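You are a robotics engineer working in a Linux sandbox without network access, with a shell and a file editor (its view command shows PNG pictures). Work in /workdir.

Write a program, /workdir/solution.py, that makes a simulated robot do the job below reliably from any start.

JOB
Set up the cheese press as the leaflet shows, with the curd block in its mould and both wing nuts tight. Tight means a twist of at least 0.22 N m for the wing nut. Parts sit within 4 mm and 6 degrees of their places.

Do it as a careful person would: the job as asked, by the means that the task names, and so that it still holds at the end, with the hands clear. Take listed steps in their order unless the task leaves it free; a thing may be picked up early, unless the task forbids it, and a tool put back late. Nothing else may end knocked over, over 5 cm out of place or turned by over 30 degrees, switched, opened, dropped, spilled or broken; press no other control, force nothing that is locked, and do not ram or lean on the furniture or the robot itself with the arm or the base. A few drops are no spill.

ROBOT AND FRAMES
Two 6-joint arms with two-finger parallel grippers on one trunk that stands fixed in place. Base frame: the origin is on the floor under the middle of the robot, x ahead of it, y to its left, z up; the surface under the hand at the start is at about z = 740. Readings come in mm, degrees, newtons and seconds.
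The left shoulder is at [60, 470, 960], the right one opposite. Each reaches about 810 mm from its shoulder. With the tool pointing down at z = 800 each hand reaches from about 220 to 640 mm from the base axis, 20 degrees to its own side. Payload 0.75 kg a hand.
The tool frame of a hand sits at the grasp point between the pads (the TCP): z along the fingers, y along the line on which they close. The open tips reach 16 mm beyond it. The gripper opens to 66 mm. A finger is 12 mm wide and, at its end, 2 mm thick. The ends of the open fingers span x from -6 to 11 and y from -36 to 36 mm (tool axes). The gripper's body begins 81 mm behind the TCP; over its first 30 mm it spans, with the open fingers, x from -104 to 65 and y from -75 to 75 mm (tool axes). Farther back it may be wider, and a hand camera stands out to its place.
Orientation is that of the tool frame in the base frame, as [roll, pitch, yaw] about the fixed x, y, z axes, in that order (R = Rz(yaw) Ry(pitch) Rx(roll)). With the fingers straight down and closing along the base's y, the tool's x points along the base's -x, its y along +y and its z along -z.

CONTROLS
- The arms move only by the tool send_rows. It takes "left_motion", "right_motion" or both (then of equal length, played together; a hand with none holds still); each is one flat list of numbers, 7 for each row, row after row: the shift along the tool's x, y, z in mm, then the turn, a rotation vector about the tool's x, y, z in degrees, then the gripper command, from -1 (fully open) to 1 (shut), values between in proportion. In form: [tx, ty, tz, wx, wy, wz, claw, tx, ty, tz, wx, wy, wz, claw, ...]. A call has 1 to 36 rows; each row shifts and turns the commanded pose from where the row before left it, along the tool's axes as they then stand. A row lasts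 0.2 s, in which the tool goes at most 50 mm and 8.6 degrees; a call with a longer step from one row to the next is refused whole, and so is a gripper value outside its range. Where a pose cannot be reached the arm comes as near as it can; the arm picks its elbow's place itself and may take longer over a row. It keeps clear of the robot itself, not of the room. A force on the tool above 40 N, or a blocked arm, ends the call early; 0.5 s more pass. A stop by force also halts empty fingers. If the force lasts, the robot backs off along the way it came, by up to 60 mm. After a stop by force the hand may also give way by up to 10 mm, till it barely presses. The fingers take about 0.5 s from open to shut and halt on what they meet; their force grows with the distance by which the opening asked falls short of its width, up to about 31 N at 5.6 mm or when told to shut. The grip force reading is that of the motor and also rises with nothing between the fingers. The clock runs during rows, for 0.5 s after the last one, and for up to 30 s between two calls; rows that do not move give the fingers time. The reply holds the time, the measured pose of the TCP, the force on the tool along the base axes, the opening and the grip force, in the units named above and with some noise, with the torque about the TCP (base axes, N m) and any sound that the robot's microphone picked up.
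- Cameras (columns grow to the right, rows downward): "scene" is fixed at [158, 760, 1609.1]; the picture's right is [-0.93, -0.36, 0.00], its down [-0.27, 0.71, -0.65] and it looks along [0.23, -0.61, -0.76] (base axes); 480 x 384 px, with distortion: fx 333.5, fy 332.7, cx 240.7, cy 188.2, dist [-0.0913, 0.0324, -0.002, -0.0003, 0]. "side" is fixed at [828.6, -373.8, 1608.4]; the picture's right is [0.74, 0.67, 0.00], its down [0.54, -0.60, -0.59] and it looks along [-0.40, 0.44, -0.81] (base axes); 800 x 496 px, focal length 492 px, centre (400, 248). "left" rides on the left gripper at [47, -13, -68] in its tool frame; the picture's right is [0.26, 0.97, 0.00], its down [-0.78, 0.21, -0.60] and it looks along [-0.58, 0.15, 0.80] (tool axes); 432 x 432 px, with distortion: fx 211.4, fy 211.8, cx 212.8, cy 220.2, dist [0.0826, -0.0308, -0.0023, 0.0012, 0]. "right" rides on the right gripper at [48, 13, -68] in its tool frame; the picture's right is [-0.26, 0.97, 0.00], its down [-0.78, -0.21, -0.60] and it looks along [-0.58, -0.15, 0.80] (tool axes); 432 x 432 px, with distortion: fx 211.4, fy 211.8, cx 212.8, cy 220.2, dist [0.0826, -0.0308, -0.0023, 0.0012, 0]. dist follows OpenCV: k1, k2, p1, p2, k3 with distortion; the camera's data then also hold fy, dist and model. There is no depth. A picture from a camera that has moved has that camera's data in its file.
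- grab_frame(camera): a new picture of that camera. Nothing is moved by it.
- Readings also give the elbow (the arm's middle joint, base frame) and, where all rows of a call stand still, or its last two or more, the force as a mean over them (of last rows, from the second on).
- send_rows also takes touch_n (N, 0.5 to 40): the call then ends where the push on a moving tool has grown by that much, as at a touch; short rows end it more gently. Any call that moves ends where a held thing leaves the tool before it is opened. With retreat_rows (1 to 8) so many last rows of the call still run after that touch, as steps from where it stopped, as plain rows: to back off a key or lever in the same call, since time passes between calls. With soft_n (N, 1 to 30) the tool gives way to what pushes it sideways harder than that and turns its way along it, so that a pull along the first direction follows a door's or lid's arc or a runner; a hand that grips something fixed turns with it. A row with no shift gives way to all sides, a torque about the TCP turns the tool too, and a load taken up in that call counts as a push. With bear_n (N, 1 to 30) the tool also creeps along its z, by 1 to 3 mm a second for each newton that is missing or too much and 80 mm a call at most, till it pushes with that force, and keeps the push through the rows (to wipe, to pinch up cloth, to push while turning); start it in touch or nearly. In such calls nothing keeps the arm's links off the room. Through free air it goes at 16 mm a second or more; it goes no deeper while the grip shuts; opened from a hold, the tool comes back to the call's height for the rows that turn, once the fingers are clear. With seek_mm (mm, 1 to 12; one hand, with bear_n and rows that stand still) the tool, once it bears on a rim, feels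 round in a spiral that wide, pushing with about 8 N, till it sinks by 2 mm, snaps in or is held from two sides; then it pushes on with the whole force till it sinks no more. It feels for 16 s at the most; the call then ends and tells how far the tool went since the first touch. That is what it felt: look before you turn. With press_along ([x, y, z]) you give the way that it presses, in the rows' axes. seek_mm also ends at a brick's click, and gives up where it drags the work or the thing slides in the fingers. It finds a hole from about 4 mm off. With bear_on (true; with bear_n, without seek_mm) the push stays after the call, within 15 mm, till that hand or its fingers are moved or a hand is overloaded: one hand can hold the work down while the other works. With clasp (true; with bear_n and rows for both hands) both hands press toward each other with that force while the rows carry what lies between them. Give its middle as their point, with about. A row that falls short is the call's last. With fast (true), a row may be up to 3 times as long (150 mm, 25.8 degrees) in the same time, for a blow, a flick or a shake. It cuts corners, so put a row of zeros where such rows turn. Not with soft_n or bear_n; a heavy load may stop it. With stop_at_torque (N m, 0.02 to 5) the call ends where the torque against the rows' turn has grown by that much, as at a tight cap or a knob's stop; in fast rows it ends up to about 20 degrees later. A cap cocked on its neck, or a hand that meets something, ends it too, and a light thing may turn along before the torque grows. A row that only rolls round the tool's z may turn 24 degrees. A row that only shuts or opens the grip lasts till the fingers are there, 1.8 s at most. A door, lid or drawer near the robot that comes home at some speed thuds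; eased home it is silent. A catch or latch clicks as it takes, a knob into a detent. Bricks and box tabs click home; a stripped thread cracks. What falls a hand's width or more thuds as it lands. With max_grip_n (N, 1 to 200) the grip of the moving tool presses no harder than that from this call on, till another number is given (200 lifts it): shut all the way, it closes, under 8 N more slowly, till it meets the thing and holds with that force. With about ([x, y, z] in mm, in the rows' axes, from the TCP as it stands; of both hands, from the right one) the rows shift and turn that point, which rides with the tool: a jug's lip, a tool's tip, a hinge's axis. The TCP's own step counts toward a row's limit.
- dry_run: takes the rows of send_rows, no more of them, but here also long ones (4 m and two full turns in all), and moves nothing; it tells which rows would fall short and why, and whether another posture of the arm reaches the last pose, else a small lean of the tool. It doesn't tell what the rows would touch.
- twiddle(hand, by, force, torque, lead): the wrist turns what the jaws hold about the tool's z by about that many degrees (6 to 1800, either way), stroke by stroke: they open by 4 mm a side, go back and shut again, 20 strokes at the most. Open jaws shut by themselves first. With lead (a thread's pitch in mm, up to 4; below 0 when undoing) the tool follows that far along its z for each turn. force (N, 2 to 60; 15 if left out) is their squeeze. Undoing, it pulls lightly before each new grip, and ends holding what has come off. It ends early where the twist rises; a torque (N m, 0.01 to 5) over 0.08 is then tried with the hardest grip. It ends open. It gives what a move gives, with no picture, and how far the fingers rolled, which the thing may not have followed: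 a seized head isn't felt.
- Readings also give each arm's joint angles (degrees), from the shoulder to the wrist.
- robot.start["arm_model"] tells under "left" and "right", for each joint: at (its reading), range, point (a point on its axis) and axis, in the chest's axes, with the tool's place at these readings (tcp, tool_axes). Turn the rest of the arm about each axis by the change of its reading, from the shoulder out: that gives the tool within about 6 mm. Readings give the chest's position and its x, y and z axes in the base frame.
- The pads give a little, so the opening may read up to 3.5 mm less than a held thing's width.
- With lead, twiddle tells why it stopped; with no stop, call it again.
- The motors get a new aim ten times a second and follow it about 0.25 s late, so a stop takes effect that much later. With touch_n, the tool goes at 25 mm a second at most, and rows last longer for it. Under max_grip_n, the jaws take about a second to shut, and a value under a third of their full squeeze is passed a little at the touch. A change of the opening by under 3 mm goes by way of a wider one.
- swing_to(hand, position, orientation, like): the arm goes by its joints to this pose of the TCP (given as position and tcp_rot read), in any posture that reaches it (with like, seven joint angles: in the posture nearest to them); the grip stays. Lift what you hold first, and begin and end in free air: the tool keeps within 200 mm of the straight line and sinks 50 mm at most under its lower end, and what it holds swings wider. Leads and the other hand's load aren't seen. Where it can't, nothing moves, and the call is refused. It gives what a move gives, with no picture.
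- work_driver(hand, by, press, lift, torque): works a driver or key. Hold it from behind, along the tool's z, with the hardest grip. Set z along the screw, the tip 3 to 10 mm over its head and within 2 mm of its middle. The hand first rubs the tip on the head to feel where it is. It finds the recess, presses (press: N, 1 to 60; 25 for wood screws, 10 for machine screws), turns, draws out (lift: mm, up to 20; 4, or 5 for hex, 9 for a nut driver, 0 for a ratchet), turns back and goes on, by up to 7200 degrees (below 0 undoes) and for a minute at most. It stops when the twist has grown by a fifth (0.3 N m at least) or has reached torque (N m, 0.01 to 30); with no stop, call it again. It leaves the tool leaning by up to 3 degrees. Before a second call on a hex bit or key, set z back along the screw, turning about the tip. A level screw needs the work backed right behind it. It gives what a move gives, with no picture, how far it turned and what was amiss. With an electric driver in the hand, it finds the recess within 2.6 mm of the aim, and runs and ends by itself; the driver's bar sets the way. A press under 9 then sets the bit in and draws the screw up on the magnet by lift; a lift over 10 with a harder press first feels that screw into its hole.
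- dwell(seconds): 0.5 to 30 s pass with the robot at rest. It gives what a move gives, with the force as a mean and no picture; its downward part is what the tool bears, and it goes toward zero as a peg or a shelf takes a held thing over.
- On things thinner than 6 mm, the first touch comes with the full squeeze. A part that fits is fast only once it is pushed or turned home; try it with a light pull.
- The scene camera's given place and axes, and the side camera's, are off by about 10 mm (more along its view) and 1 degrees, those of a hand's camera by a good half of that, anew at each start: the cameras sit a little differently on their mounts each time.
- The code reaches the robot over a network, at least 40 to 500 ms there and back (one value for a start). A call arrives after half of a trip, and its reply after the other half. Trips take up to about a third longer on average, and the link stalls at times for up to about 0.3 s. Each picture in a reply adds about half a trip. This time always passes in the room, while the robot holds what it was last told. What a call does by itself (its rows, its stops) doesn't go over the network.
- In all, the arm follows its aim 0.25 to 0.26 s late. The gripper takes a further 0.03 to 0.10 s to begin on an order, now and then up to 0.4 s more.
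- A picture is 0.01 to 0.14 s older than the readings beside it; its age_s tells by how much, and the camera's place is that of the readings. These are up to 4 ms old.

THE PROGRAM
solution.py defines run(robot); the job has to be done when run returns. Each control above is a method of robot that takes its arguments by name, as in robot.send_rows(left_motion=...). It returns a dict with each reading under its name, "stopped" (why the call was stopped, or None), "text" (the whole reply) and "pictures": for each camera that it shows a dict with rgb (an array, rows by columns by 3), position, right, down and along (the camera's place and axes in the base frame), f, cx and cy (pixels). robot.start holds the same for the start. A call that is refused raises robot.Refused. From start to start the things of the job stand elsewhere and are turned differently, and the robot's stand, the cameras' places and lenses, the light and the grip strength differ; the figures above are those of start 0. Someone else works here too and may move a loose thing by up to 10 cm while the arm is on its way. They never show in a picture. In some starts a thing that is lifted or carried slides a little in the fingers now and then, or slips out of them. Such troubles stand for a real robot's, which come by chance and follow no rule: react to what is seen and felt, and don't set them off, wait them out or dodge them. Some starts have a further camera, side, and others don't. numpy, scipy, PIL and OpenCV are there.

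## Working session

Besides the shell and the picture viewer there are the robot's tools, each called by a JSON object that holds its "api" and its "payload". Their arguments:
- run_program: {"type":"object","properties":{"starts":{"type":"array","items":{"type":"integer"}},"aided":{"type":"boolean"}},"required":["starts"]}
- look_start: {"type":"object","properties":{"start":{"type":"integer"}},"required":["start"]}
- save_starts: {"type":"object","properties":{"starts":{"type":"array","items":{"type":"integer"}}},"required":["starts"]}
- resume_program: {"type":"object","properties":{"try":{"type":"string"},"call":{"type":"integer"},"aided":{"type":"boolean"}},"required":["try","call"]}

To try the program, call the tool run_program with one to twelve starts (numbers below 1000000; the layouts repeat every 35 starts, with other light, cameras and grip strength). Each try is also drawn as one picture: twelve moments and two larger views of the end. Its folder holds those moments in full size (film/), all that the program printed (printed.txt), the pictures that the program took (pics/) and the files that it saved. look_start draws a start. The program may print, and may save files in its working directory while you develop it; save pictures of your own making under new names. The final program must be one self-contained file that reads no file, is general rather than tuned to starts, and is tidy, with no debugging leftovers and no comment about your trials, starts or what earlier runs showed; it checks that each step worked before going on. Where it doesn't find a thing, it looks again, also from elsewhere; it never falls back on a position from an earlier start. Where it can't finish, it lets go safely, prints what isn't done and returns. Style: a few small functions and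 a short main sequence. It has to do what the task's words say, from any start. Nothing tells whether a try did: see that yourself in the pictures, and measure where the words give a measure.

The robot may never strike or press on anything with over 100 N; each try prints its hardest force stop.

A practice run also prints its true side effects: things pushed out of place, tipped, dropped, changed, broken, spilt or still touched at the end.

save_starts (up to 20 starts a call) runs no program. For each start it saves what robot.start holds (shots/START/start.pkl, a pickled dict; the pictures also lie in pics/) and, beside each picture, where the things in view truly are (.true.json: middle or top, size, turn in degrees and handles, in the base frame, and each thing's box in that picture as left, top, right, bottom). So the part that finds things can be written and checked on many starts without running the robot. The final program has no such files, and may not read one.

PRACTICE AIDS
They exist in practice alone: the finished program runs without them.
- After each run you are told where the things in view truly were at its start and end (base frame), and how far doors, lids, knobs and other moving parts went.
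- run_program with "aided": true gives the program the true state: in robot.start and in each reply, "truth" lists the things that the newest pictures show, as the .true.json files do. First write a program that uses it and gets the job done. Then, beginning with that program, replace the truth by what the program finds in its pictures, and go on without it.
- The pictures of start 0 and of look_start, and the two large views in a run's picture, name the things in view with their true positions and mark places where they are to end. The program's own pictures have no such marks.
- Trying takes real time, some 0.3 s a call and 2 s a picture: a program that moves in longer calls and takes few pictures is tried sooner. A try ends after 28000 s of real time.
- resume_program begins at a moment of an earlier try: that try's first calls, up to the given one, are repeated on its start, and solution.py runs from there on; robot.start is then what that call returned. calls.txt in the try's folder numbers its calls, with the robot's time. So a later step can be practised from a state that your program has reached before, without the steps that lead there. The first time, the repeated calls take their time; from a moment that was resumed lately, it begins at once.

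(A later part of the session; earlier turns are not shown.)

{"api": "run_program", "payload": {"starts": [48,51,17,53,21,22], "aided": true}}

```text
start 48: the program ran to its end; ended at 1166 s after 772 calls; force stops 0; side effects: none; picture: runs/040_start48/film.png
truly, at the start (base frame, mm): press base middle [498.0, 38.0, 827.0], turned -94.0 degrees; drain grid middle [541.0, 289.0, 746.0], turned -92.0 degrees; cheese mould middle [377.0, 225.0, 765.0], turned 167.0 degrees; curd block middle [606.0, 453.0, 772.0], turned 17.0 degrees; press block middle [344.0, -20.0, 760.0], turned -141.0 degrees; cross bar middle [589.0, -257.0, 749.0], turned 91.0 degrees; spacer sleeve middle [516.0, -163.0, 750.0], turned 148.0 degrees; spacer sleeve middle [447.0, -237.0, 750.0], turned -140.0 degrees; wing nut middle [677.0, -204.0, 752.0], turned 119.0 degrees; wing nut middle [630.0, 50.0, 752.0], turned -101.0 degrees
truly, at the end (base frame, mm): press base middle [335.0, -54.0, 827.0], turned -48.0 degrees; drain grid middle [334.0, -54.0, 781.0], turned 132.0 degrees; cheese mould middle [335.0, -54.0, 812.0], turned -48.0 degrees; curd block middle [335.0, -54.0, 807.0], turned -48.0 degrees; press block middle [334.0, -53.0, 847.0], turned -47.0 degrees; cross bar middle [335.0, -55.0, 876.0], turned -48.0 degrees; spacer sleeve middle [393.0, -120.0, 895.0], turned 65.0 degrees; spacer sleeve middle [275.0, 11.0, 894.0], turned 52.0 degrees; wing nut middle [275.0, 11.0, 916.0], turned -117.0 degrees; wing nut middle [394.0, -119.0, 917.0], turned 177.0 degrees; curd board middle [555.0, 438.0, 746.0], turned -85.0 degrees
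Trying again: the part has left the fingers.
The press is set up.

start 51: the program ran to its end; ended at 1644 s after 917 calls; force stops 0; side effects: none; picture: runs/040_start51/film.png
truly, at the start (base frame, mm): press base middle [436.0, 149.0, 827.0], turned 177.0 degrees; drain grid middle [407.0, 326.0, 746.0], turned -173.0 degrees; cheese mould middle [641.0, 81.0, 765.0], turned 102.0 degrees; curd block middle [316.0, 344.0, 767.0], turned -45.0 degrees; press block middle [510.0, -310.0, 760.0], turned -172.0 degrees; cross bar middle [639.0, -170.0, 749.0], turned 95.0 degrees; spacer sleeve middle [507.0, -127.0, 750.0], turned -107.0 degrees; spacer sleeve middle [398.0, -330.0, 750.0], turned 134.0 degrees; wing nut middle [424.0, -65.0, 752.0], turned -140.0 degrees; wing nut middle [428.0, 11.0, 752.0], turned 11.0 degrees
truly, at the end (base frame, mm): press base middle [333.0, -62.0, 827.0], turned 124.0 degrees; drain grid middle [333.0, -61.0, 781.0], turned -56.0 degrees; cheese mould middle [333.0, -62.0, 812.0], turned -56.0 degrees; curd block middle [333.0, -61.0, 807.0], turned 124.0 degrees; press block middle [332.0, -63.0, 847.0], turned -56.0 degrees; cross bar middle [333.0, -61.0, 876.0], turned -56.0 degrees; spacer sleeve middle [284.0, 11.0, 895.0], turned 85.0 degrees; spacer sleeve middle [382.0, -134.0, 895.0], turned -7.0 degrees; wing nut middle [383.0, -134.0, 917.0], turned 35.0 degrees; wing nut middle [284.0, 11.0, 917.0], turned -22.0 degrees; curd board middle [520.0, 470.0, 746.0], turned -90.0 degrees
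Trying again: the curd does not show where it was.
Trying again: the bar does not show where it was.
Trying again: the nut was not caught.
The press is set up.

start 17: the program ran to its end; ended at 1548 s after 874 calls; force stops 0; side effects: none; picture: runs/040_start17/film.png
truly, at the start (base frame, mm): press base middle [412.0, 44.0, 827.0], turned -14.0 degrees; drain grid middle [590.0, 237.0, 746.0], turned -88.0 degrees; cheese mould middle [331.0, 238.0, 765.0], turned 34.0 degrees; curd block middle [662.0, 276.0, 766.0], turned 171.0 degrees; press block middle [508.0, -158.0, 760.0], turned -26.0 degrees; cross bar middle [621.0, -57.0, 749.0], turned -89.0 degrees; spacer sleeve middle [348.0, -198.0, 750.0], turned 26.0 degrees; spacer sleeve middle [652.0, -319.0, 750.0], turned -46.0 degrees; wing nut middle [405.0, -141.0, 752.0], turned 103.0 degrees; wing nut middle [457.0, -324.0, 752.0], turned -24.0 degrees; curd board middle [470.0, 370.0, 746.0], turned -90.0 degrees
truly, at the end (base frame, mm): press base middle [342.0, -49.0, 827.0], turned -51.0 degrees; drain grid middle [342.0, -48.0, 781.0], turned -51.0 degrees; cheese mould middle [343.0, -49.0, 812.0], turned -52.0 degrees; curd block middle [343.0, -46.0, 807.0], turned 128.0 degrees; press block middle [342.0, -49.0, 847.0], turned 128.0 degrees; cross bar middle [342.0, -50.0, 876.0], turned 129.0 degrees; spacer sleeve middle [396.0, -118.0, 895.0], turned 16.0 degrees; spacer sleeve middle [287.0, 20.0, 895.0], turned 1.0 degrees; wing nut middle [287.0, 20.0, 917.0], turned 113.0 degrees; wing nut middle [397.0, -117.0, 917.0], turned -133.0 degrees; curd board middle [470.0, 370.0, 746.0], turned -90.0 degrees
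Trying again: the mould does not show where it was.
Trying again: the bar does not show where it was.
The press is set up.

start 53: the program ran to its end; ended at 1284 s after 817 calls; force stops 1, the hardest at 40 N; side effects: none; picture: runs/040_start53/film.png
truly, at the start (base frame, mm): press base middle [407.0, -52.0, 827.0], turned -121.0 degrees; drain grid middle [651.0, 237.0, 746.0], turned 84.0 degrees; cheese mould middle [446.0, 168.0, 765.0], turned -143.0 degrees; curd block middle [641.0, 159.0, 766.0], turned 164.0 degrees; press block middle [642.0, -100.0, 760.0], turned -71.0 degrees; cross bar middle [674.0, -432.0, 749.0], turned -47.0 degrees; spacer sleeve middle [410.0, -337.0, 750.0], turned 49.0 degrees; spacer sleeve middle [300.0, -298.0, 750.0], turned -94.0 degrees; wing nut middle [367.0, -245.0, 752.0], turned 47.0 degrees; wing nut middle [478.0, -295.0, 752.0], turned 175.0 degrees
truly, at the end (base frame, mm): press base middle [330.0, -49.0, 827.0], turned -52.0 degrees; drain grid middle [329.0, -49.0, 781.0], turned -53.0 degrees; cheese mould middle [329.0, -50.0, 812.0], turned -52.0 degrees; curd block middle [331.0, -51.0, 807.0], turned -53.0 degrees; press block middle [330.0, -51.0, 847.0], turned 128.0 degrees; cross bar middle [329.0, -50.0, 876.0], turned -53.0 degrees; spacer sleeve middle [383.0, -119.0, 895.0], turned 28.0 degrees; spacer sleeve middle [276.0, 20.0, 895.0], turned -61.0 degrees; wing nut middle [276.0, 20.0, 917.0], turned 107.0 degrees; wing nut middle [383.0, -119.0, 917.0], turned -121.0 degrees; curd board middle [520.0, 320.0, 746.0], turned -90.0 degrees
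The press is set up.

start 21: the program ran to its end; ended at 1250 s after 768 calls; force stops 0; side effects: none; picture: runs/040_start21/film.png
truly, at the start (base frame, mm): press base middle [385.0, 131.0, 827.0], turned 0.0 degrees; drain grid middle [587.0, 306.0, 746.0], turned 119.0 degrees; cheese mould middle [443.0, 327.0, 765.0], turned 169.0 degrees; curd block middle [378.0, 464.0, 772.0], turned -64.0 degrees; press block middle [287.0, -25.0, 760.0], turned 106.0 degrees; cross bar middle [622.0, -217.0, 749.0], turned -116.0 degrees; spacer sleeve middle [422.0, -114.0, 750.0], turned -158.0 degrees; spacer sleeve middle [465.0, -212.0, 750.0], turned -88.0 degrees; wing nut middle [555.0, 92.0, 752.0], turned -71.0 degrees; wing nut middle [517.0, -177.0, 752.0], turned -87.0 degrees; curd board middle [413.0, 433.0, 746.0], turned -87.0 degrees; leaflet middle [771.0, 138.0, 873.0], turned -96.0 degrees
truly, at the end (base frame, mm): press base middle [339.0, -52.0, 827.0], turned 125.0 degrees; drain grid middle [338.0, -51.0, 781.0], turned 126.0 degrees; cheese mould middle [339.0, -52.0, 812.0], turned 125.0 degrees; curd block middle [337.0, -52.0, 807.0], turned -55.0 degrees; press block middle [339.0, -51.0, 847.0], turned 125.0 degrees; cross bar middle [339.0, -51.0, 876.0], turned 125.0 degrees; spacer sleeve middle [288.0, 20.0, 895.0], turned 178.0 degrees; spacer sleeve middle [388.0, -125.0, 895.0], turned 55.0 degrees; wing nut middle [288.0, 20.0, 917.0], turned -10.0 degrees; wing nut middle [389.0, -124.0, 917.0], turned -141.0 degrees; curd board middle [413.0, 433.0, 746.0], turned -87.0 degrees
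The press is set up.

start 22: the program ran to its end; ended at 1269 s after 760 calls; force stops 1, the hardest at 40 N; side effects: none; picture: runs/040_start22/film.png
truly, at the start (base frame, mm): press base middle [548.0, 136.0, 827.0], turned -63.0 degrees; drain grid middle [612.0, 366.0, 746.0], turned -99.0 degrees; cheese mould middle [312.0, 266.0, 765.0], turned -82.0 degrees; curd block middle [490.0, 543.0, 767.0], turned -43.0 degrees; press block middle [330.0, -35.0, 760.0], turned 27.0 degrees; cross bar middle [626.0, -122.0, 749.0], turned -169.0 degrees; spacer sleeve middle [482.0, -205.0, 750.0], turned -115.0 degrees; spacer sleeve middle [430.0, -220.0, 750.0], turned 172.0 degrees; wing nut middle [346.0, 150.0, 752.0], turned -41.0 degrees; wing nut middle [440.0, -278.0, 752.0], turned 126.0 degrees; curd board middle [594.0, 553.0, 746.0], turned -74.0 degrees
truly, at the end (base frame, mm): press base middle [342.0, -38.0, 827.0], turned -52.0 degrees; drain grid middle [342.0, -39.0, 781.0], turned 128.0 degrees; cheese mould middle [341.0, -38.0, 812.0], turned -52.0 degrees; curd block middle [341.0, -37.0, 807.0], turned 127.0 degrees; press block middle [341.0, -39.0, 847.0], turned -52.0 degrees; cross bar middle [342.0, -38.0, 876.0], turned 128.0 degrees; spacer sleeve middle [289.0, 32.0, 895.0], turned 152.0 degrees; spacer sleeve middle [396.0, -107.0, 895.0], turned -34.0 degrees; wing nut middle [289.0, 32.0, 917.0], turned -2.0 degrees; wing nut middle [396.0, -108.0, 917.0], turned -141.0 degrees; curd board middle [594.0, 553.0, 746.0], turned -74.0 degrees
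Trying again: the nut does not show where it was.
The press is set up.
```

```bash
cd /workdir; ls runs | tail -8; for d in runs/040_*; do echo == $d; grep -E "CHECK|hovering|release|!!|STOP|FAILED|SOUND|cpu" $d/trace.txt | cut -c1-170; done
```

```text
039_start33
039_start34
040_start17
040_start21
040_start22
040_start48
040_start51
040_start53
== runs/040_start17
  47    release [-27.3 -471.0 -3.6] tips 25.9
 264   CHECK grid [-0.8 -0.8 -1.4 -1.2 0.0 -0.3] q0.97 sh0.72 true[1.4 0.1 35.0] y0 t0 err[-0.6 0.5 -1.4]
 268    !! Mishap the mould does not show where it was 
 309   CHECK mould [-1.1 -0.2 0.1 -0.1 0.1 0.2] q0.63 sh0.66 true[0.8 -0.6 47.0] y0 t0 err[0.3 0.8 0.1]
 348    hovering [0.4 0.3 0.8]
 348   release [-0.1 -0.8 78.3] tips 107.3
 351   CHECK curd [-2.3 -0.6 -1.3 -0.2 0.2 -0.2] q0.71 sh0.72 true[2.3 -1.9 47.0] y0 t0 err[-0.1 2.5 -1.3]
 404    hovering [0.6 -0.0 0.2]
 407   CHECK block [-0.6 -0.3 0.5 -0.4 -0.0 -0.4] q0.68 sh0.97 true[-0.6 -0.8 87.0] y-1 t0 err[0.0 0.6 0.5]
 409    !! Mishap the bar does not show where it was 
 494   CHECK bar [-1.9 0.3 -0.5 1.5 -0.5 0.3] q0.96 sh0.91 true[-0.6 -0.8 127.0] y0 t0 err[-1.3 0.9 -0.5]
 540   CHECK sleeve [-0.3 0.5 3.6 -0.4 -1.6 -0.1] q0.82 sh0.95 true[-87.5 0.1 145.0] y68 t0 err[0.0 0.6 3.6]
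 570   CHECK sleeve [-2.0 0.8 2.3 -0.5 -2.0 0.2] q0.78 sh0.88 true[88.2 -0.7 145.0] y54 t0 err[-0.7 3.2 2.3]
 749   STOP right stopped in row 11 (right hand): the torque grew by the amount asked; the commanded pose is now the measured one
 774    STOP right stopped in row 2 (right hand): the held thing left the tool; the commanded pose is now the measured one
 787    STOP right stopped in row 12 (right hand): the torque grew by the amount asked; the commanded pose is now the measured one
 824    STOP right stopped in row 2 (right hand): the held thing left the tool; the commanded pose is now the measured one
 845    STOP right stopped in row 2 (right hand): the held thing left the tool; the commanded pose is now the measured one
 868    STOP right stopped in row 2 (right hand): the held thing left the tool; the commanded pose is now the measured one
 874  cpu 162
== runs/040_start21
 241   CHECK grid [0.0 -0.4 -2.1 -0.5 -0.1 0.9] q0.94 sh0.69 true[0.6 0.8 35.0] y1 t0 err[-0.6 -0.5 -2.1]
 267   CHECK mould [0.4 1.3 0.1 0.1 0.2 0.1] q0.62 sh0.64 true[-0.6 -0.8 47.0] y0 t0 err[0.1 -0.4 0.1]
 295    hovering [-0.3 -0.8 -1.3]
 295   release [-0.6 0.6 77.6] tips 106.6
 298   CHECK curd [-2.4 -2.8 2.5 -0.2 -0.9 0.7] q0.74 sh0.61 true[-0.2 1.4 47.0] y0 t0 err[3.0 1.4 2.5]
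 331    hovering [0.5 -0.1 -1.2]
 334   CHECK block [-0.1 -1.0 1.3 -0.1 0.3 -0.2] q0.75 sh0.93 true[-0.6 -0.8 87.0] y0 t0 err[0.6 -0.2 1.3]
 383   CHECK bar [0.7 -0.7 -0.8 0.7 0.2 -0.1] q0.98 sh0.68 true[0.2 -1.4 127.0] y0 t0 err[0.5 0.6 -0.8]
 424   CHECK sleeve [-0.6 0.8 4.3 -0.3 -0.7 -0.2] q0.84 sh0.94 true[-87.4 0.5 145.0] y-60 t0 err[0.3 0.3 4.3]
 462   CHECK sleeve [-2.1 1.0 2.7 -0.9 -1.1 -0.2] q0.84 sh0.95 true[88.0 0.3 145.0] y53 t0 err[-0.1 2.3 2.7]
 646   STOP left stopped in row 11 (left hand): the torque grew by the amount asked; the commanded pose is now the measured one
 671    STOP left stopped in row 2 (left hand): the held thing left the tool; the commanded pose is now the measured one
 684    STOP right stopped in row 12 (right hand): the torque grew by the amount asked; the commanded pose is now the measured one
 762    STOP right stopped in row 2 (right hand): the held thing left the tool; the commanded pose is now the measured one
 768  cpu 79
== runs/040_start22
  62    !! Mishap the nut does not show where it was 
 213   CHECK grid [0.8 -1.0 -1.7 -1.0 0.0 0.2] q0.90 sh0.73 true[-0.2 1.4 35.0] y0 t0 err[-0.7 -0.5 -1.7]
 237   CHECK mould [-0.4 -0.9 -0.3 0.0 -0.3 -0.3] q0.74 sh0.81 true[0.6 0.8 47.0] y-1 t0 err[-0.1 0.1 -0.3]
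 265    hovering [0.0 -0.5 0.2]
 265   release [-0.3 0.1 79.8] tips 107.8
 268   CHECK curd [-1.4 -1.8 0.0 -0.2 -0.6 -0.5] q0.66 sh0.84 true[0.8 -0.6 47.0] y-1 t0 err[0.9 2.4 0.0]
 289    hovering [0.7 0.0 -2.4]
 292   CHECK block [-0.6 0.1 1.4 -0.2 -0.1 0.2] q0.75 sh0.95 true[-0.8 0.6 87.0] y0 t0 err[0.1 -0.4 1.4]
 329   CHECK bar [-0.9 -0.5 -0.4 0.6 -0.1 -0.0] q0.96 sh0.88 true[-1.4 -0.2 127.0] y0 t0 err[0.5 -0.4 -0.4]
 365   CHECK sleeve [-0.8 0.6 4.0 -0.1 -0.8 -0.2] q0.87 sh0.94 true[-87.8 1.3 145.0] y23 t0 err[0.5 -0.4 4.0]
 398   CHECK sleeve [-2.9 0.6 6.8 -0.6 -2.0 -0.1] q0.83 sh0.95 true[87.0 -0.7 145.0] y5 t0 err[-0.0 3.9 6.8]
 446   CHECK sleeve [-0.0 0.0 4.2 0.5 -1.2 -0.1] q0.83 sh0.95 true[87.6 0.1 145.0] y36 t0 err[0.6 -0.0 4.2]
 558     STOP left stopped in row 3 (left hand): the force on the tool passed its limit at 40 N (the readings are from after the stop); the commanded pose is now the mea
 561    start_thread FAILED
 639   STOP left stopped in row 10 (left hand): the torque grew by the amount asked; the commanded pose is now the measured one
 662    STOP left stopped in row 2 (left hand): the held thing left the tool; the commanded pose is now the measured one
 674    STOP right stopped in row 12 (right hand): the torque grew by the amount asked; the commanded pose is now the measured one
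 732    STOP left stopped in row 2 (left hand): the held thing left the tool; the commanded pose is now the measured one
 760  cpu 101
== runs/040_start48
 144   CHECK grid [0.0 -1.2 -1.6 -1.0 0.2 -0.1] q0.92 sh0.71 true[0.7 0.8 35.0] y0 t0 err[-0.7 0.3 -1.6]
 173   CHECK mould [-1.4 -0.9 0.0 0.1 -0.1 0.0] q0.63 sh0.60 true[0.7 0.8 47.0] y0 t0 err[0.8 0.2 0.0]
 208    hovering [-0.1 -0.0 -2.5]
 208   release [-0.3 0.1 76.9] tips 102.6
 211   CHECK curd [-2.5 -2.4 1.9 -0.1 -0.3 -0.9] q0.81 sh0.64 true[0.0 0.0 47.0] y0 t0 err[2.6 2.4 1.9]
 242    hovering [-0.5 0.3 -1.5]
 245   CHECK block [0.8 -0.4 1.2 -0.4 -0.0 -0.1] q0.69 sh0.95 true[0.8 -0.7 87.0] y0 t0 err[0.0 0.5 1.2]
 285   CHECK bar [-0.4 1.1 -0.6 0.2 0.1 0.0] q0.98 sh0.69 true[-0.8 0.7 127.0] y0 t0 err[0.3 0.4 -0.6]
 321   CHECK sleeve [-0.2 0.2 3.0 0.1 -1.6 0.3] q0.82 sh0.95 true[-87.9 -0.5 145.0] y-64 t0 err[0.0 0.9 3.0]
 354   CHECK sleeve [-2.0 0.1 3.0 -0.2 -1.0 0.1] q0.85 sh0.95 true[87.9 0.5 145.0] y-80 t0 err[-0.9 1.5 3.0]
 510    !! Mishap the part has left the fingers 
 632   STOP right stopped in row 22 (right hand): the torque grew by the amount asked; the commanded pose is now the measured one
 658    STOP right stopped in row 2 (right hand): the held thing left the tool; the commanded pose is now the measured one
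 673    STOP right stopped in row 13 (right hand): the torque grew by the amount asked; the commanded pose is now the measured one
 724    STOP right stopped in row 2 (right hand): the held thing left the tool; the commanded pose is now the measured one
 745    STOP right stopped in row 2 (right hand): the held thing left the tool; the commanded pose is now the measured one
 766    STOP right stopped in row 2 (right hand): the held thing left the tool; the commanded pose is now the measured one
 772  cpu 96
== runs/040_start51
  49    release [-96.0 403.5 -4.8] tips 26.0
 272   CHECK grid [-0.0 0.8 -2.0 -0.3 0.1 0.3] q0.90 sh0.68 true[-0.2 1.4 35.0] y0 t0 err[0.2 -0.6 -2.0]
 337   CHECK mould [0.6 -0.5 -0.2 -0.1 -0.1 -0.0] q0.54 sh0.76 true[-0.6 -0.8 47.0] y0 t0 err[1.1 0.4 -0.2]
 341    !! Mishap the curd does not show where it was 
 378    hovering [0.0 0.4 -0.6]
 378   release [0.2 0.2 77.2] tips 106.8
 381   CHECK curd [-0.6 -1.0 -2.4 -0.4 -0.3 -0.6] q0.49 sh0.83 true[-0.0 -0.0 47.0] y0 t0 err[-0.7 -0.9 -2.4]
 414    hovering [0.3 0.6 0.5]
 417   CHECK block [-0.0 -0.3 0.7 0.0 -0.1 -0.1] q0.78 sh0.95 true[0.6 0.8 87.0] y0 t0 err[-0.5 -0.5 0.7]
 419    !! Mishap the bar does not show where it was 
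 500   CHECK bar [1.3 -0.8 -0.8 0.5 0.2 0.0] q0.98 sh0.73 true[-0.2 1.4 127.0] y0 t0 err[-1.1 -0.5 -0.8]
 541   CHECK sleeve [-2.3 0.6 3.1 -0.1 -1.6 -0.2] q0.84 sh0.95 true[87.4 -0.5 145.0] y46 t0 err[-0.0 -2.1 3.1]
 574   CHECK sleeve [0.0 -0.6 5.7 -0.4 -0.8 -0.2] q0.84 sh0.94 true[-87.4 0.5 145.0] y-37 t0 err[-0.0 -0.3 5.7]
 679    !! Mishap the nut was not caught 
 780   STOP left stopped in row 11 (left hand): the torque grew by the amount asked; the commanded pose is now the measured one
 808    STOP left stopped in row 2 (left hand): the held thing left the tool; the commanded pose is now the measured one
 822    STOP right stopped in row 13 (right hand): the torque grew by the amount asked; the commanded pose is now the measured one
 864    STOP right stopped in row 2 (right hand): the held thing left the tool; the commanded pose is now the measured one
 887    STOP left stopped in row 2 (left hand): the held thing left the tool; the commanded pose is now the measured one
 911    STOP right stopped in row 2 (right hand): the held thing left the tool; the commanded pose is now the measured one
 917  cpu 149
== runs/040_start53
  59    release [474.2 173.6 -2.0] tips 23.3
 249    STOP left stopped in row 1 (left hand): the force on the tool passed its limit at 40 N (the readings are from after the stop); the commanded pose is now the mea
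 268   CHECK grid [0.3 -0.4 -1.9 -0.7 0.0 -0.2] q0.92 sh0.72 true[-0.0 0.0 35.0] y0 t0 err[-0.3 0.3 -1.9]
 304   CHECK mould [-0.4 -0.8 -0.2 0.1 -0.1 0.2] q0.65 sh0.64 true[0.6 0.8 47.0] y0 t0 err[-0.1 0.0 -0.2]
 339    hovering [0.3 -0.1 -0.6]
 339   release [-1.1 -0.3 79.9] tips 103.4
 342   CHECK curd [-1.1 0.6 2.9 -0.0 -0.4 0.5] q0.44 sh0.82 true[-2.2 0.4 47.0] y0 t0 err[3.5 -1.0 2.9]
 404    hovering [-0.2 -0.4 -1.0]
 407   CHECK block [-0.5 0.2 1.3 -0.3 -0.7 0.1] q0.79 sh0.92 true[-1.4 -0.2 87.0] y0 t0 err[0.7 0.5 1.3]
 447   CHECK bar [-0.2 1.1 -0.3 1.2 -0.4 0.2] q0.94 sh0.83 true[-0.0 0.0 127.0] y0 t0 err[-0.2 0.9 -0.3]
 479   CHECK sleeve [-0.7 0.6 2.9 -0.3 -1.3 0.1] q0.79 sh0.95 true[-87.8 -0.2 145.0] y80 t0 err[0.4 1.1 2.9]
 523   CHECK sleeve [-2.1 -0.3 2.3 -0.5 -1.7 -0.1] q0.77 sh0.90 true[87.0 0.8 145.0] y-5 t0 err[-0.4 1.2 2.3]
 695   STOP right stopped in row 14 (right hand): the torque grew by the amount asked; the commanded pose is now the measured one
 716    STOP right stopped in row 1 (right hand): the held thing left the tool; the commanded pose is now the measured one
 735    STOP right stopped in row 13 (right hand): the torque grew by the amount asked; the commanded pose is now the measured one
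 766    STOP right stopped in row 2 (right hand): the held thing left the tool; the commanded pose is now the measured one
 785    STOP right stopped in row 2 (right hand): the held thing left the tool; the commanded pose is now the measured one
 811    STOP right stopped in row 2 (right hand): the held thing left the tool; the commanded pose is now the measured one
 817  cpu 137
```

```bash
cd /workdir; ls runs/040_start48; cat runs/040_start48/printed.txt | tail -20; for d in runs/040_*; do echo == $d; grep -n -B1 -A0 "roll" $d/trace.txt | tail -12 | cut -c1-150; done
```

```text
calls.txt
film
film.png
hunts.seq
pics
printed.txt
solution.py
state_0.pkl
state_109.pkl
state_144.pkl
state_173.pkl
state_211.pkl
state_245.pkl
state_285.pkl
state_30.pkl
state_321.pkl
state_354.pkl
state_482.pkl
state_633.pkl
state_660.pkl
state_726.pkl
state_747.pkl
trace.txt
views.seq
Trying again: the part has left the fingers.
The press is set up.
== runs/040_start17
--
342- 787    STOP right stopped in row 12 (right hand): the torque grew by the amount asked; the commanded pose is now the measured one
343: 787    roll 2078 j6 -10.5 [395.9 -111.7 922.7] F[1.2 2.2 -0.1] M0.00 lag 0.0 w25.6
--
372- 823      tight j6 48.5 [399.4 -111.5 925.0] F[7.4 7.9 -3.0] M0.37 lag 2.7 w26.7
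373: 823    roll 2131 j6 48.5 [399.4 -111.5 925.0] F[7.4 7.9 -3.0] M0.37 lag 2.7 w26.7
--
388- 844      tight j6 3.3 [283.2 27.3 924.5] F[-1.8 -2.9 1.5] M0.73 lag 4.6 w26.9
389: 844    roll 2234 j6 3.3 [283.2 27.3 924.5] F[-1.8 -2.9 1.5] M0.73 lag 4.6 w26.9
--
403- 867      tight j6 48.9 [399.0 -111.7 923.5] F[4.0 5.2 0.6] M0.37 lag 2.6 w26.8
404: 867    roll 2131 j6 48.9 [399.0 -111.7 923.5] F[4.0 5.2 0.6] M0.37 lag 2.6 w26.8
== runs/040_start21
--
292- 684    STOP right stopped in row 12 (right hand): the torque grew by the amount asked; the commanded pose is now the measured one
293: 684    roll 2051 j6 0.0 [385.6 -133.8 922.2] F[-2.6 -1.1 -2.5] M-0.02 lag 0.0 w26.9
--
325- 723      tight j6 57.9 [387.9 -125.8 926.5] F[2.3 2.8 -2.7] M0.39 lag 2.8 w26.8
326: 723    roll 2114 j6 57.9 [387.9 -125.8 926.5] F[2.3 2.8 -2.7] M0.39 lag 2.8 w26.8
--
337- 743      tight j6 -0.8 [286.3 15.4 924.9] F[-5.2 10.2 3.2] M0.36 lag 2.6 w26.4
338: 743    roll 2251 j6 -0.8 [286.3 15.4 924.9] F[-5.2 10.2 3.2] M0.36 lag 2.6 w26.4
--
350- 761      tight j6 58.7 [387.8 -125.7 924.5] F[3.0 3.6 -0.5] M0.38 lag 2.5 w27.1
351: 761    roll 2114 j6 58.7 [387.8 -125.7 924.5] F[3.0 3.6 -0.5] M0.38 lag 2.5 w27.1
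== runs/040_start22
--
325- 674    STOP right stopped in row 12 (right hand): the torque grew by the amount asked; the commanded pose is now the measured one
326: 674    roll 2056 j6 -10.7 [398.6 -110.4 921.7] F[-2.1 -1.3 -1.1] M0.01 lag 0.0 w26.0
--
358- 713      tight j6 57.4 [399.4 -108.4 925.8] F[-0.4 0.5 -4.7] M0.38 lag 2.7 w26.7
359: 713    roll 2119 j6 57.4 [399.4 -108.4 925.8] F[-0.4 0.5 -4.7] M0.38 lag 2.7 w26.7
--
371- 731      tight j6 -7.5 [293.6 28.3 924.9] F[-0.7 0.1 0.6] M0.51 lag 3.5 w27.1
372: 731    roll 2220 j6 -7.5 [293.6 28.3 924.9] F[-0.7 0.1 0.6] M0.51 lag 3.5 w27.1
--
386- 755      tight j6 57.7 [397.9 -109.3 922.9] F[1.8 1.2 -4.1] M0.39 lag 2.8 w27.1
387: 755    roll 2119 j6 57.7 [397.9 -109.3 922.9] F[1.8 1.2 -4.1] M0.39 lag 2.8 w27.1
== runs/040_start48
--
295- 673    STOP right stopped in row 13 (right hand): the torque grew by the amount asked; the commanded pose is now the measured one
296: 673    roll 1908 j6 -0.7 [393.5 -116.3 924.5] F[-0.9 -1.9 -0.4] M0.00 lag 0.0 w26.0
--
340- 723      tight j6 100.7 [396.0 -119.8 922.6] F[2.6 3.2 -6.7] M0.36 lag 3.0 w27.7
341: 723    roll 2006 j6 100.7 [396.0 -119.8 922.6] F[2.6 3.2 -6.7] M0.36 lag 3.0 w27.7
--
355- 744      tight j6 55.2 [276.4 14.0 919.9] F[2.3 4.2 0.4] M0.45 lag 3.1 w27.6
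356: 744    roll 2291 j6 55.2 [276.4 14.0 919.9] F[2.3 4.2 0.4] M0.45 lag 3.1 w27.6
--
370- 765      tight j6 -77.8 [391.8 -116.9 923.9] F[-4.7 -5.8 0.6] M0.36 lag 2.4 w27.1
371: 765    roll 2007 j6 -77.8 [391.8 -116.9 923.9] F[-4.7 -5.8 0.6] M0.36 lag 2.4 w27.1
== runs/040_start51
--
351- 822    STOP right stopped in row 13 (right hand): the torque grew by the amount asked; the commanded pose is now the measured one
352: 822    roll 2071 j6 -3.7 [384.4 -132.5 921.6] F[-0.5 -2.0 0.0] M-0.02 lag 0.0 w25.7
--
382- 863      tight j6 59.8 [387.1 -130.7 926.3] F[3.7 4.4 -5.2] M0.36 lag 2.8 w27.0
383: 863    roll 2127 j6 59.8 [387.1 -130.7 926.3] F[3.7 4.4 -5.2] M0.36 lag 2.8 w27.0
--
397- 886      tight j6 6.8 [287.8 8.6 925.3] F[0.0 0.5 5.2] M0.39 lag 3.1 w26.9
398: 886    roll 2256 j6 6.8 [287.8 8.6 925.3] F[0.0 0.5 5.2] M0.39 lag 3.1 w26.9
--
413- 910      tight j6 63.1 [385.3 -131.8 923.6] F[4.8 3.9 1.0] M0.36 lag 2.6 w26.8
414: 910    roll 2130 j6 63.1 [385.3 -131.8 923.6] F[4.8 3.9 1.0] M0.36 lag 2.6 w26.8
== runs/040_start53
--
316- 735    STOP right stopped in row 13 (right hand): the torque grew by the amount asked; the commanded pose is now the measured one
317: 735    roll 2045 j6 -10.1 [390.3 -120.4 923.6] F[-1.4 -0.8 -1.0] M-0.01 lag 0.0 w25.8
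--
341- 765      tight j6 36.7 [392.4 -117.8 926.6] F[3.6 5.1 7.3] M0.39 lag 2.3 w27.1
342: 765    roll 2084 j6 36.7 [392.4 -117.8 926.6] F[3.6 5.1 7.3] M0.39 lag 2.3 w27.1
--
356- 784      tight j6 15.6 [282.0 23.1 924.3] F[-0.3 -1.2 0.0] M0.46 lag 3.4 w27.1
357: 784    roll 2245 j6 15.6 [282.0 23.1 924.3] F[-0.3 -1.2 0.0] M0.46 lag 3.4 w27.1
--
373- 810      tight j6 43.3 [392.2 -118.6 922.3] F[3.5 3.6 0.9] M0.38 lag 2.7 w27.3
374: 810    roll 2090 j6 43.3 [392.2 -118.6 922.3] F[3.5 3.6 0.9] M0.38 lag 2.7 w27.3
```

```bash
cd /workdir; cat src/a_geometry.py src/b_shapes.py src/c_view.py
```

```text
"""Sets up the cheese press: grid, mould, curd, press block, cross bar, sleeves and wing nuts."""
import math
from collections import namedtuple
from contextlib import suppress
from functools import lru_cache
from itertools import islice, permutations, product, takewhile

import cv2
import numpy as np
from numpy.linalg import inv, norm
from scipy.spatial import ConvexHull
from scipy.spatial.transform import Rotation

TABLE = 740.0


# ---------------------------------------------------------------- poses (4 x 4, mm and degrees)

def shift(x=0.0, y=0.0, z=0.0):
    pose = np.eye(4)
    pose[:3, 3] = x, y, z
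    return pose


def turn(axis, angle):
    i, j = {"x": (1, 2), "y": (2, 0), "z": (0, 1)}[axis]
    pose = np.eye(4)
    pose[i, i] = pose[j, j] = math.cos(math.radians(angle))
    pose[j, i] = math.sin(math.radians(angle))
    pose[i, j] = -pose[j, i]
    return pose


def frame(position, axes):
    pose = shift(*position)
    pose[:3, :3] = axes
    return pose


def twist(step):
    """The pose given by a shift and a rotation vector."""
    return frame(step[:3], cv2.Rodrigues(np.radians(step[3:]))[0])


def untwist(pose):
    return np.r_[pose[:3, 3], Rotation.from_matrix(pose[:3, :3]).as_rotvec(degrees=True)]


def apply(pose, points):
    return np.asarray(points) @ pose[:3, :3].T + pose[:3, 3]


def flat(x, y, yaw, z=TABLE):
    return shift(x, y, z) @ turn("z", yaw)


def upright(pose):
    return flat(*pose[:2, 3], heading(pose[:, 0]), pose[2, 3])


def heading(vector):
    return math.degrees(math.atan2(vector[1], vector[0]))


def tilt(axis):
    """Degrees between an axis and the vertical."""
    return math.degrees(math.atan2(norm(axis[:2]), axis[2]))


def line(start, end, pace=40.0):
    """Poses from `start` straight to `end`, at most `pace` mm apart."""
    change = untwist(inv(start) @ end)
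    count = math.ceil(max(norm(change[:3]) / pace, norm(change[3:]) / 7, 0.01))
    return [start @ twist(change * (i + 1) / count) for i in range(count)]


def righting(tool, angle):
    """The turn by an angle that brings the fingers nearer to pointing down."""
    axis = np.cross(tool[:3, 2], (0, 0, -1))
    return twist(np.r_[0, 0, 0, axis * angle / (norm(axis) + 1e-9)])


def downward(lean=0.0):
    """Tool axes for fingers that point down, and by `lean` along x."""
    return turn("y", 180 - lean)


# ---------------------------------------------------------------- shapes

def prism(outline, low, high):
    return np.array([(x, y, z) for x, y in outline for z in (low, high)], float)


def box(length, width, low, high, x=0.0, y=0.0):
    return prism([(x + a * length / 2, y + b * width / 2) for a in (1, -1) for b in (1, -1)], low, high)


def slab(profile, thickness):
    return np.array([(x, y, z) for x, z in profile for y in (thickness / 2, -thickness / 2)], float)


def ring(diameter, z, x=0.0, y=0.0, sides=16):
    angles = np.arange(sides) * 2 * np.pi / sides
    return np.c_[x + diameter / 2 * np.cos(angles), y + diameter / 2 * np.sin(angles), np.full(sides, z)]


def cylinder(diameter, low, high, x=0.0, sides=16):
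    return prism(ring(diameter, 0, x, 0, sides)[:, :2], low, high)


def mirrored(solid, *signs):
    return [np.array(solid, float) * (a, b, 1) for a, b in signs]


class Shape:
    """Convex solids, sampled along their edges and along closed lines drawn on their tops."""

    def __init__(self, solids, lines=(), step=2.0):
        hulls = [ConvexHull(solid) for solid in solids]
        planes = [np.unique(hull.equations.round(6), axis=0) for hull in hulls]
        self.planes = np.array([np.resize(p, (max(map(len, planes)), 4)) for p in planes])
        self.solids = solids
        self.corners = np.vstack(solids)
        self.radius, self.middle = norm(self.corners, axis=1).max(), np.array((0, 0, self.corners[:, 2].max() / 2))
        whole = ConvexHull(self.corners)
        self.faces, self.areas = whole.equations[:, :3], norm(np.cross(*np.diff(whole.points[whole.simplices], axis=1).transpose(1, 0, 2)), axis=1)
        edges = [(a, b, (0, 0, 1), (0, 0, -1)) for line in lines for a, b in zip(line, np.roll(line, 1, 0))]
        for hull in hulls:
            normals = hull.equations[:, :3]
            edges += [(*hull.points[np.intersect1d(face, hull.simplices[j])], normals[i], normals[j])
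                      for i, face in enumerate(hull.simplices) for j in hull.neighbors[i]
                      if j > i and normals[i] @ normals[j] < 0.9999]
        samples = []
        for a, b, left, right in edges:
            count = max(1, round(norm(b - a) / step))
            samples += [(a + (b - a) * (i + 0.5) / count, (b - a) / norm(b - a), left, right) for i in range(count)]
        self.points, self.tangents, self.left, self.right = np.array(samples, float).transpose(1, 0, 2)
        _, sparse = np.unique((self.points / 7).round(), axis=0, return_index=True)
        self.probes = np.r_[self.points[sparse], self.corners]

    def keep(self, chosen):
        self.points, self.tangents, self.left, self.right = (
            values[chosen] for values in (self.points, self.tangents, self.left, self.right))

    def heights(self, points):
        """How far each point lies outside each plane of each solid."""
        return self.planes[..., :3] @ np.transpose(points) + self.planes[..., 3:]

    def distances(self, points):
        return self.heights(points).max(1).min(0)

    def hides(self, points, eye, margin=-0.15):
        far, near = self.heights(points) - margin, self.heights([eye]) - margin
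        crossing = far / np.where(far == near, 1e-9, far - near)
        entered, left = np.where(far > 0, crossing, 0).max(1), np.where(near > 0, crossing, 1).min(1)
        return (~((far > 0) & (near > 0)).any(1) & (entered < left)).any(0)

    def outline(self, eye):
        """Indices of the edge points that show from `eye`."""
        left, right = [((eye - self.points) * side).sum(1) > 0 for side in (self.left, self.right)]
        sharp = (self.left * self.right).sum(1) < 0.8
        index = np.flatnonzero((left ^ right) | (left & right & sharp))
        return index[~self.hides(self.points[index], eye)]


ENDS, SIDES = ((1, 1), (-1, 1)), ((1, 1), (1, -1))
CORNERS = ((1, 1), (1, -1), (-1, 1), (-1, -1))
ROD, ROD_TOP = 88.0, 175.0
GUIDE = ((0, 33.5), (3.7, 33.5), (3.7, 51.8), (0.7, 56.8), (0, 56.8))
WING = ((8, 2.7), (20.6, 9.3), (23, 17.3), (19.9, 23.4), (12.4, 21.4), (8, 12.5))
SHAPES = {
    "base": Shape([box(247.6, 147.8, 3.6, 32), box(143.7, 103.3, 32, 34.3)]
                  + mirrored(cylinder(7.8, 32, ROD_TOP, ROD), *ENDS)
                  + mirrored(cylinder(14.7, 32, 38.8, ROD, 6), *ENDS)
                  + mirrored([(x, 34.4 - d, z) for d, z in GUIDE for x in (34, 57)], *CORNERS)
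                  + mirrored([(57 - d, y, z) for d, z in GUIDE for y in (15.8, 34.4)], *CORNERS), step=3),
    "grid": Shape([box(104, 58, 0, 12)], [ring(4.8, 12, 13.4 * i, 17.1 * j, 6) for i in range(-3, 4) for j in (-1, 0, 1)]),
    "mould": Shape(mirrored(box(104, 3.3, 0, 50, 0, 27.35), *SIDES) + mirrored(box(3.3, 51.4, 0, 50, 50.35), *ENDS)),
    "curd": Shape([np.r_[box(90, 44, 0, 40), box(92, 44, 1, 39), box(90, 46, 1, 39)]]),
    "block": Shape([box(94, 48, 0, 12.6), box(62.6, 22.1, 12.6, 40)]),
    "bar": Shape([box(220, 36, 0, 18)], [ring(10, 18, ROD), ring(10, 18, -ROD)]),
    "sleeve": Shape([cylinder(21.1, 0, 20, sides=24)], [ring(9.5, 20)], step=1.5),
    "nut": Shape([apply(turn("z", 11.25), cylinder(18, 0, 11.4))] + mirrored(slab(WING, 4), *ENDS), [ring(8.4, 11.4)], step=1.5),
    "board": Shape([box(140, 90, 0, 12)], step=3),
    "leaflet": Shape([[(x, y + d, z) for x in (210, -210) for y, z in ((-96, 2), (39, 265)) for d in (0, 2)]], step=8),
}
STUDS = {"sleeve": Shape([cylinder(7.8, 145, ROD_TOP)], step=1.5),
         "nut": Shape([cylinder(7.8, 165, ROD_TOP), cylinder(21.1, 145, 165, sides=24)], step=1.5)}
FINGER = ((-0.8, 0, 14.5), (8.8, 0, 14.5), (-0.8, 2.5, 14.5), (8.8, 2.5, 14.5),
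          (-34.6, 9.2, -81), (-34.6, 42, -81), (28.5, 42.4, -81), (20, 9.2, -81))


def fingers(width):
    return mirrored(np.add(FINGER, (0, width / 2 - 0.5, 0)), *SIDES)


@lru_cache(None)
def hand(width):
    """The fingers at an opening, with the gripper's rail, the wrist, the block on one side and the camera on the other."""
    knuckle = [(x, y + width / 2, -42) for x in (-27, 27) for y in (4, 22)]
    return Shape([np.r_[finger, wide] for finger, wide in zip(fingers(width), mirrored(knuckle, *SIDES))]
                 + [box(58, 150, -105, -76, -4), box(76, 70, -240, -105)]
                 + [slab(((-100, -90), (-108, -118), (-64, -137), (-35, -128), (-35, -110), (-72, -90)), 48),
                    slab(((25, -80), (54, -69), (65, -82), (51, -94), (25, -90)), 50)], step=5)

# ---------------------------------------------------------------- pictures

def camera_pose(picture):
    axes = np.c_[picture["right"], picture["down"], picture["along"]]
    return frame(picture["position"], Rotation.from_matrix(axes).as_matrix())


def sample(image, pixels):
    return cv2.remap(image, pixels.astype(np.float32), None, cv2.INTER_LINEAR, borderMode=cv2.BORDER_REPLICATE)


class View:
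    """A hand camera's picture. `pose` is where the camera truly was; `blind` covers the fingers and the rim."""

    def __init__(self, picture):
        self.rgb = picture["rgb"]
        self.pose = np.eye(4)
        self.focal = np.array([picture["f"], picture.get("fy", picture["f"])])
        self.centre = np.array([picture["cx"], picture["cy"]])
        self.dist = np.array(picture.get("dist", np.zeros(5)), float)
        gain = max(150 / (np.percentile(self.rgb[..., 1], 80) + 1), 1)
        self.smooth = cv2.GaussianBlur((self.rgb * gain).astype(np.float32), (0, 0), 0.7)
        red, green, blue = (self.smooth / 130).transpose(2, 0, 1)
        self.features = np.dstack([(red + green + blue) * 0.23, (red - green) * 2.5, (red + green - 2 * blue) * 0.75])
        self.blind = np.zeros(red.shape, np.float32)
        self.tints = None

    def rays(self, pixels):
        matrix = np.r_[np.c_[np.diag(self.focal), self.centre], [[0, 0, 1]]]
        ideal = cv2.undistortPoints(np.array(pixels, float).reshape(-1, 1, 2), matrix, self.dist)[:, 0]
        return np.c_[ideal, np.ones(len(ideal))] @ self.pose[:3, :3].T

    def ground(self, pixels, z):
        rays = self.rays(pixels)
        return self.pose[:3, 3] + rays * (z - self.pose[2, 3]) / np.minimum(rays[:, 2:], -0.05)

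    def project(self, points):
        local = apply(inv(self.pose), points)
        x, y = [local[..., i] / np.maximum(local[..., 2], 1) for i in (0, 1)]
        k1, k2, p1, p2, k3 = self.dist
        r = np.minimum(x * x + y * y, 3)
        gain = 1 + r * (k1 + r * (k2 + r * k3))
        return np.stack([x * gain + 2 * p1 * x * y + p2 * (r + 2 * x * x),
                         y * gain + 2 * p2 * x * y + p1 * (r + 2 * y * y)], -1) * self.focal + self.centre

    def cover(self, shape, pose):
        """Marks what the shape hides, and the picture's rim, as blind."""
        rows, columns = self.blind.shape
        grid = np.mgrid[:rows:2, :columns:2][::-1].reshape(2, -1).T + 0.5
        eye = self.pose[:3, 3]
        hidden = shape.hides(apply(inv(pose), eye + 300 * self.rays(grid)), apply(inv(pose), eye), 1.0)
        self.blind = cv2.resize(hidden.reshape(-1, (columns + 1) // 2).astype(np.float32), (columns, rows))
        self.blind[:2] = self.blind[-2:] = self.blind[:, :2] = self.blind[:, -2:] = 1

    def outline(self, shape, pose, others=()):
        """Visible edge points of a shape, their pixels and normals, and the share of the outline that they make up."""
        eye = self.pose[:3, 3]
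        index = shape.outline(apply(inv(pose), eye))
        points = apply(pose, shape.points[index])
        pixels = self.project(points)
        along = self.project(points + 0.1 * shape.tangents[index] @ pose[:3, :3].T) - pixels
        normals = along[:, ::-1] * (1, -1) / (norm(along, axis=1, keepdims=True) + 1e-9)
        seen = sample(self.blind, np.r_[pixels, [self.centre]][None])[0, :-1] < 0.1
        for other, place in others:
            seen &= ~other.hides(apply(inv(place), points), apply(inv(place), eye), 0.3)
        return shape.points[index[seen]], pixels[seen], normals[seen], seen.sum() / max(len(seen), 1)

    def edges(self, pixels, normals, span):
        """Offset and weight of the likeliest edge along each normal."""
        offsets = np.arange(-span - 1, span + 1.01, 0.5)
        line = pixels[:, None] + offsets[:, None] * normals[:, None]
        colours = cv2.remap(self.features, line.astype(np.float32), None, cv2.INTER_CUBIC, borderMode=cv2.BORDER_REPLICATE)
        slope = norm(colours[:, 2:] - colours[:, :-2], axis=2)
        before, here, after, offsets = slope[:, :-2], slope[:, 1:-1], slope[:, 2:], offsets[2:-2]
        peaks = (here >= after) & (here > before) & (sample(self.blind, line)[:, 2:-2] < 0.1)
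        score = peaks * np.sqrt(here) * np.exp(-(offsets / span) ** 2)
        best = np.arange(len(score)), score.argmax(1)
        a, b, c = before[best], here[best], after[best]
        fine = 0.25 * np.clip((a - c) / np.minimum(a - 2 * b + c, -1e-6), -1, 1)
        return offsets[best[1]] + fine, np.clip(b / 0.12, 0, 1) ** 2 * peaks[best]

    def fit(self, shape, pose, spread, others=(), prior=None, spans=(6, 4, 3, 2, 2)):
        """Pulls a pose onto the picture's edges, within `spread` (mm and degrees, own axes) of the prior."""
        prior = pose if prior is None else prior
        stiffness = np.diag(np.array(spread, float) ** -2)
        for span in spans:
            points, pixels, normals, share = self.outline(shape, pose, others)
            if len(points) < 12:
                return Sighting(pose, 0.0, 0.0, stiffness * 0)
            offsets, weights = self.edges(pixels, normals, span)
            goals = pixels + offsets[:, None] * normals
            nudged = np.array([points] + [apply(twist(step), points) for step in np.eye(6) * 0.01])
            for _ in range(3):
                errors = ((goals - self.project(apply(pose, nudged))) * normals).sum(2)
                slopes = (errors[0] - errors[1:]) * 100
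                weighted = slopes * weights / (1 + (4 * errors[0] / span) ** 2) / (span / 2) ** 2
                information = weighted @ slopes.T
                pull = weighted @ errors[0] - stiffness @ untwist(inv(prior) @ pose)
                pose = pose @ twist(np.linalg.solve(information + stiffness, pull))
        return Sighting(pose, np.mean(weights * (abs(errors[0]) < 1)), share, information)

    def mask(self, kind):
        """Where the picture has the colours of this kind of part, judged against the table's colour."""
        if self.tints is None:
            red, green, blue = np.log(self.smooth + 8).transpose(2, 0, 1)
            tints = np.array([red - green, green - blue, green])
            table = (abs(tints[0] - 0.07) < 0.1) & (abs(tints[1] - 0.45) < 0.2) & (self.blind == 0)
            self.tints = tints - np.median(tints[:, table | ~table.any()], axis=1)[:, None, None]
        hits = np.any([colour(*self.tints) for colour in COLOURS[kind]], axis=0)
        return (hits & (self.blind == 0)).astype(np.uint8)

    def silhouette(self, shape, pose):
        image = np.zeros(self.blind.shape, np.uint8)
        for solid in shape.solids:
            pixels = np.clip(self.project(apply(pose, solid)), -2000, 2000)
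            cv2.fillConvexPoly(image, cv2.convexHull((pixels * 4).round().astype(np.int32)), 1, shift=2)
        return image

    def agreement(self, kind, pose, others=()):
        """The share of the part's silhouette that has its colour, less the share just around it."""
        clear, mask = self.blind == 0, self.mask(kind)
        inside = self.silhouette(SHAPES[kind], pose)
        around = cv2.dilate(inside, np.ones((9, 9))) > cv2.dilate(inside, np.ones((3, 3)))
        for other, place in others:
            clear &= (self.silhouette(other, place) == 0) | (inside & mask > 0)
        inside = cv2.erode(inside, np.ones((2, 2))) > 0
        return mask[inside & clear].sum() / ((inside & clear).sum() + 1) - mask[around & clear].sum() / ((around & clear).sum() + 1)

    def guesses(self, kind, z, taken, count):
        """Level poses at which the part best fills a patch of its colour, away from the `taken` pixels."""
        shape, mask = SHAPES[kind], self.mask(kind)
        grain = max(shape.radius / 20, 1.5)
        scale = self.focal[0] / (self.pose[2, 3] - z)
        pitch = max(round(grain * scale * 0.8), 2)
        patches = np.zeros_like(mask)
        for contour in cv2.findContours(mask & ~taken, cv2.RETR_EXTERNAL, cv2.CHAIN_APPROX_SIMPLE)[0]:
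            if 0.03 < cv2.contourArea(contour) / (shape.radius * scale) ** 2 < (12 if shape.radius < 40 else np.inf):
                cv2.fillConvexPoly(patches, cv2.convexHull(contour), 1)
        seeds = np.argwhere(patches[::pitch, ::pitch])[:, ::-1] * pitch
        usable = np.flatnonzero(shape.points[:, 2] < (32.1 if kind == "base" else np.inf))
        usable = usable[abs(shape.points[usable, :2]).max(1) > (73 if kind == "base" else 0)]
        index = usable[np.linspace(0, len(usable) - 1, 60).astype(int)]
        spots = self.ground(np.r_[seeds, [self.centre]], z + shape.points[index, 2].mean())[:-1] * (1, 1, 0) + (0, 0, z)
        spots = spots[(spots[:, 0] > 200) & (spots[:, 0] < 860) & (abs(spots[:, 1]) < 650)][:20000]
        if not len(spots):
            return []
        outward = shape.left[index] + shape.right[index]
        outward *= grain / (norm(outward, axis=1, keepdims=True) + 1e-9)
        probes = np.r_[shape.points[index] - 0.5 * outward, shape.points[index] + 1.5 * outward]
        signs = cv2.GaussianBlur((2.0 * mask - 1).astype(np.float32) * (1 - self.blind), (0, 0), pitch * 0.5)
        yaws = {"sleeve": [0], "leaflet": range(-120, -59, 4)}.get(kind, range(0, 180, 9))
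        scores = np.array([sample(signs, self.project(spots[:, None] + apply(turn("z", yaw), probes)))
                           @ np.repeat([1 / 60, -0.6 / 60], 60) for yaw in yaws])
        poses = []
        while len(poses) < count and scores.max() > 0.2:
            i, j = np.unravel_index(scores.argmax(), scores.shape)
            poses.append(shift(*spots[j]) @ turn("z", yaws[i]))
            scores[:, norm(spots - spots[j], axis=1) < max(shape.radius / 3, 18)] = 0
        return poses


def red(a, b, light):
    return a > 0.35


def blue(a, b, light):
    return (a < -0.17) & (b < -0.48)


def brass(a, b, light):
    return (b + 1.5 * a > 0.3) & (b > 0.08)


def wood(a, b, light):
    return (a - 0.15 * b > 0.07) & (a < 0.35) & (abs(b) < 0.22)


def white(a, b, light):
    return (b < -0.17) & (abs(a + 0.05) < 0.12) & (light > -0.55)


def grey(a, b, light):
    return (b + 0.3 * light < -0.3) & (abs(a + 0.05) < 0.15) & (light < -0.35)


COLOURS = {"leaflet": [white], "base": [wood, white], "bar": [red], "board": [wood], "mould": [white],
           "curd": [white], "grid": [blue], "block": [wood], "nut": [brass], "sleeve": [grey]}
Sighting = namedtuple("Sighting", "pose quality share information")


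def find_mount(picture, nominal, width):
    """The camera's true pose in the tool frame, from where the open fingers show."""
    view, tips = View(picture), Shape(fingers(width), step=1.5)
    view.pose, eye = nominal, nominal[:3, 3]
    points, pixels, normals, _ = view.outline(tips, np.eye(4))
    outward = [~tips.hides(eye + 300 * view.rays(pixels + side * normals), eye, 0) for side in (2, -2)]
    rim = (outward[0] ^ outward[1]) & (points[:, 2] > -24)
    points, normals = points[rim], (normals * np.where(outward[0], 2, -2)[:, None])[rim]
    moves = np.mgrid[-14:15, -14:15, -18:19:2].reshape(3, -1).T @ nominal[:3, :3].T
    light = cv2.GaussianBlur(np.log(view.smooth.max(2) + 20), (0, 0), 2)
    pixels = view.project(points + moves[:, None])
    move = moves[(sample(light, pixels + normals) - sample(light, pixels - normals)).mean(1).argmax()]
    tips.keep(np.isin(tips.points, points).all(1))
    return inv(view.fit(tips, shift(*move), (5, 5, 5, 0.1, 0.1, 0.1)).pose) @ nominal
```

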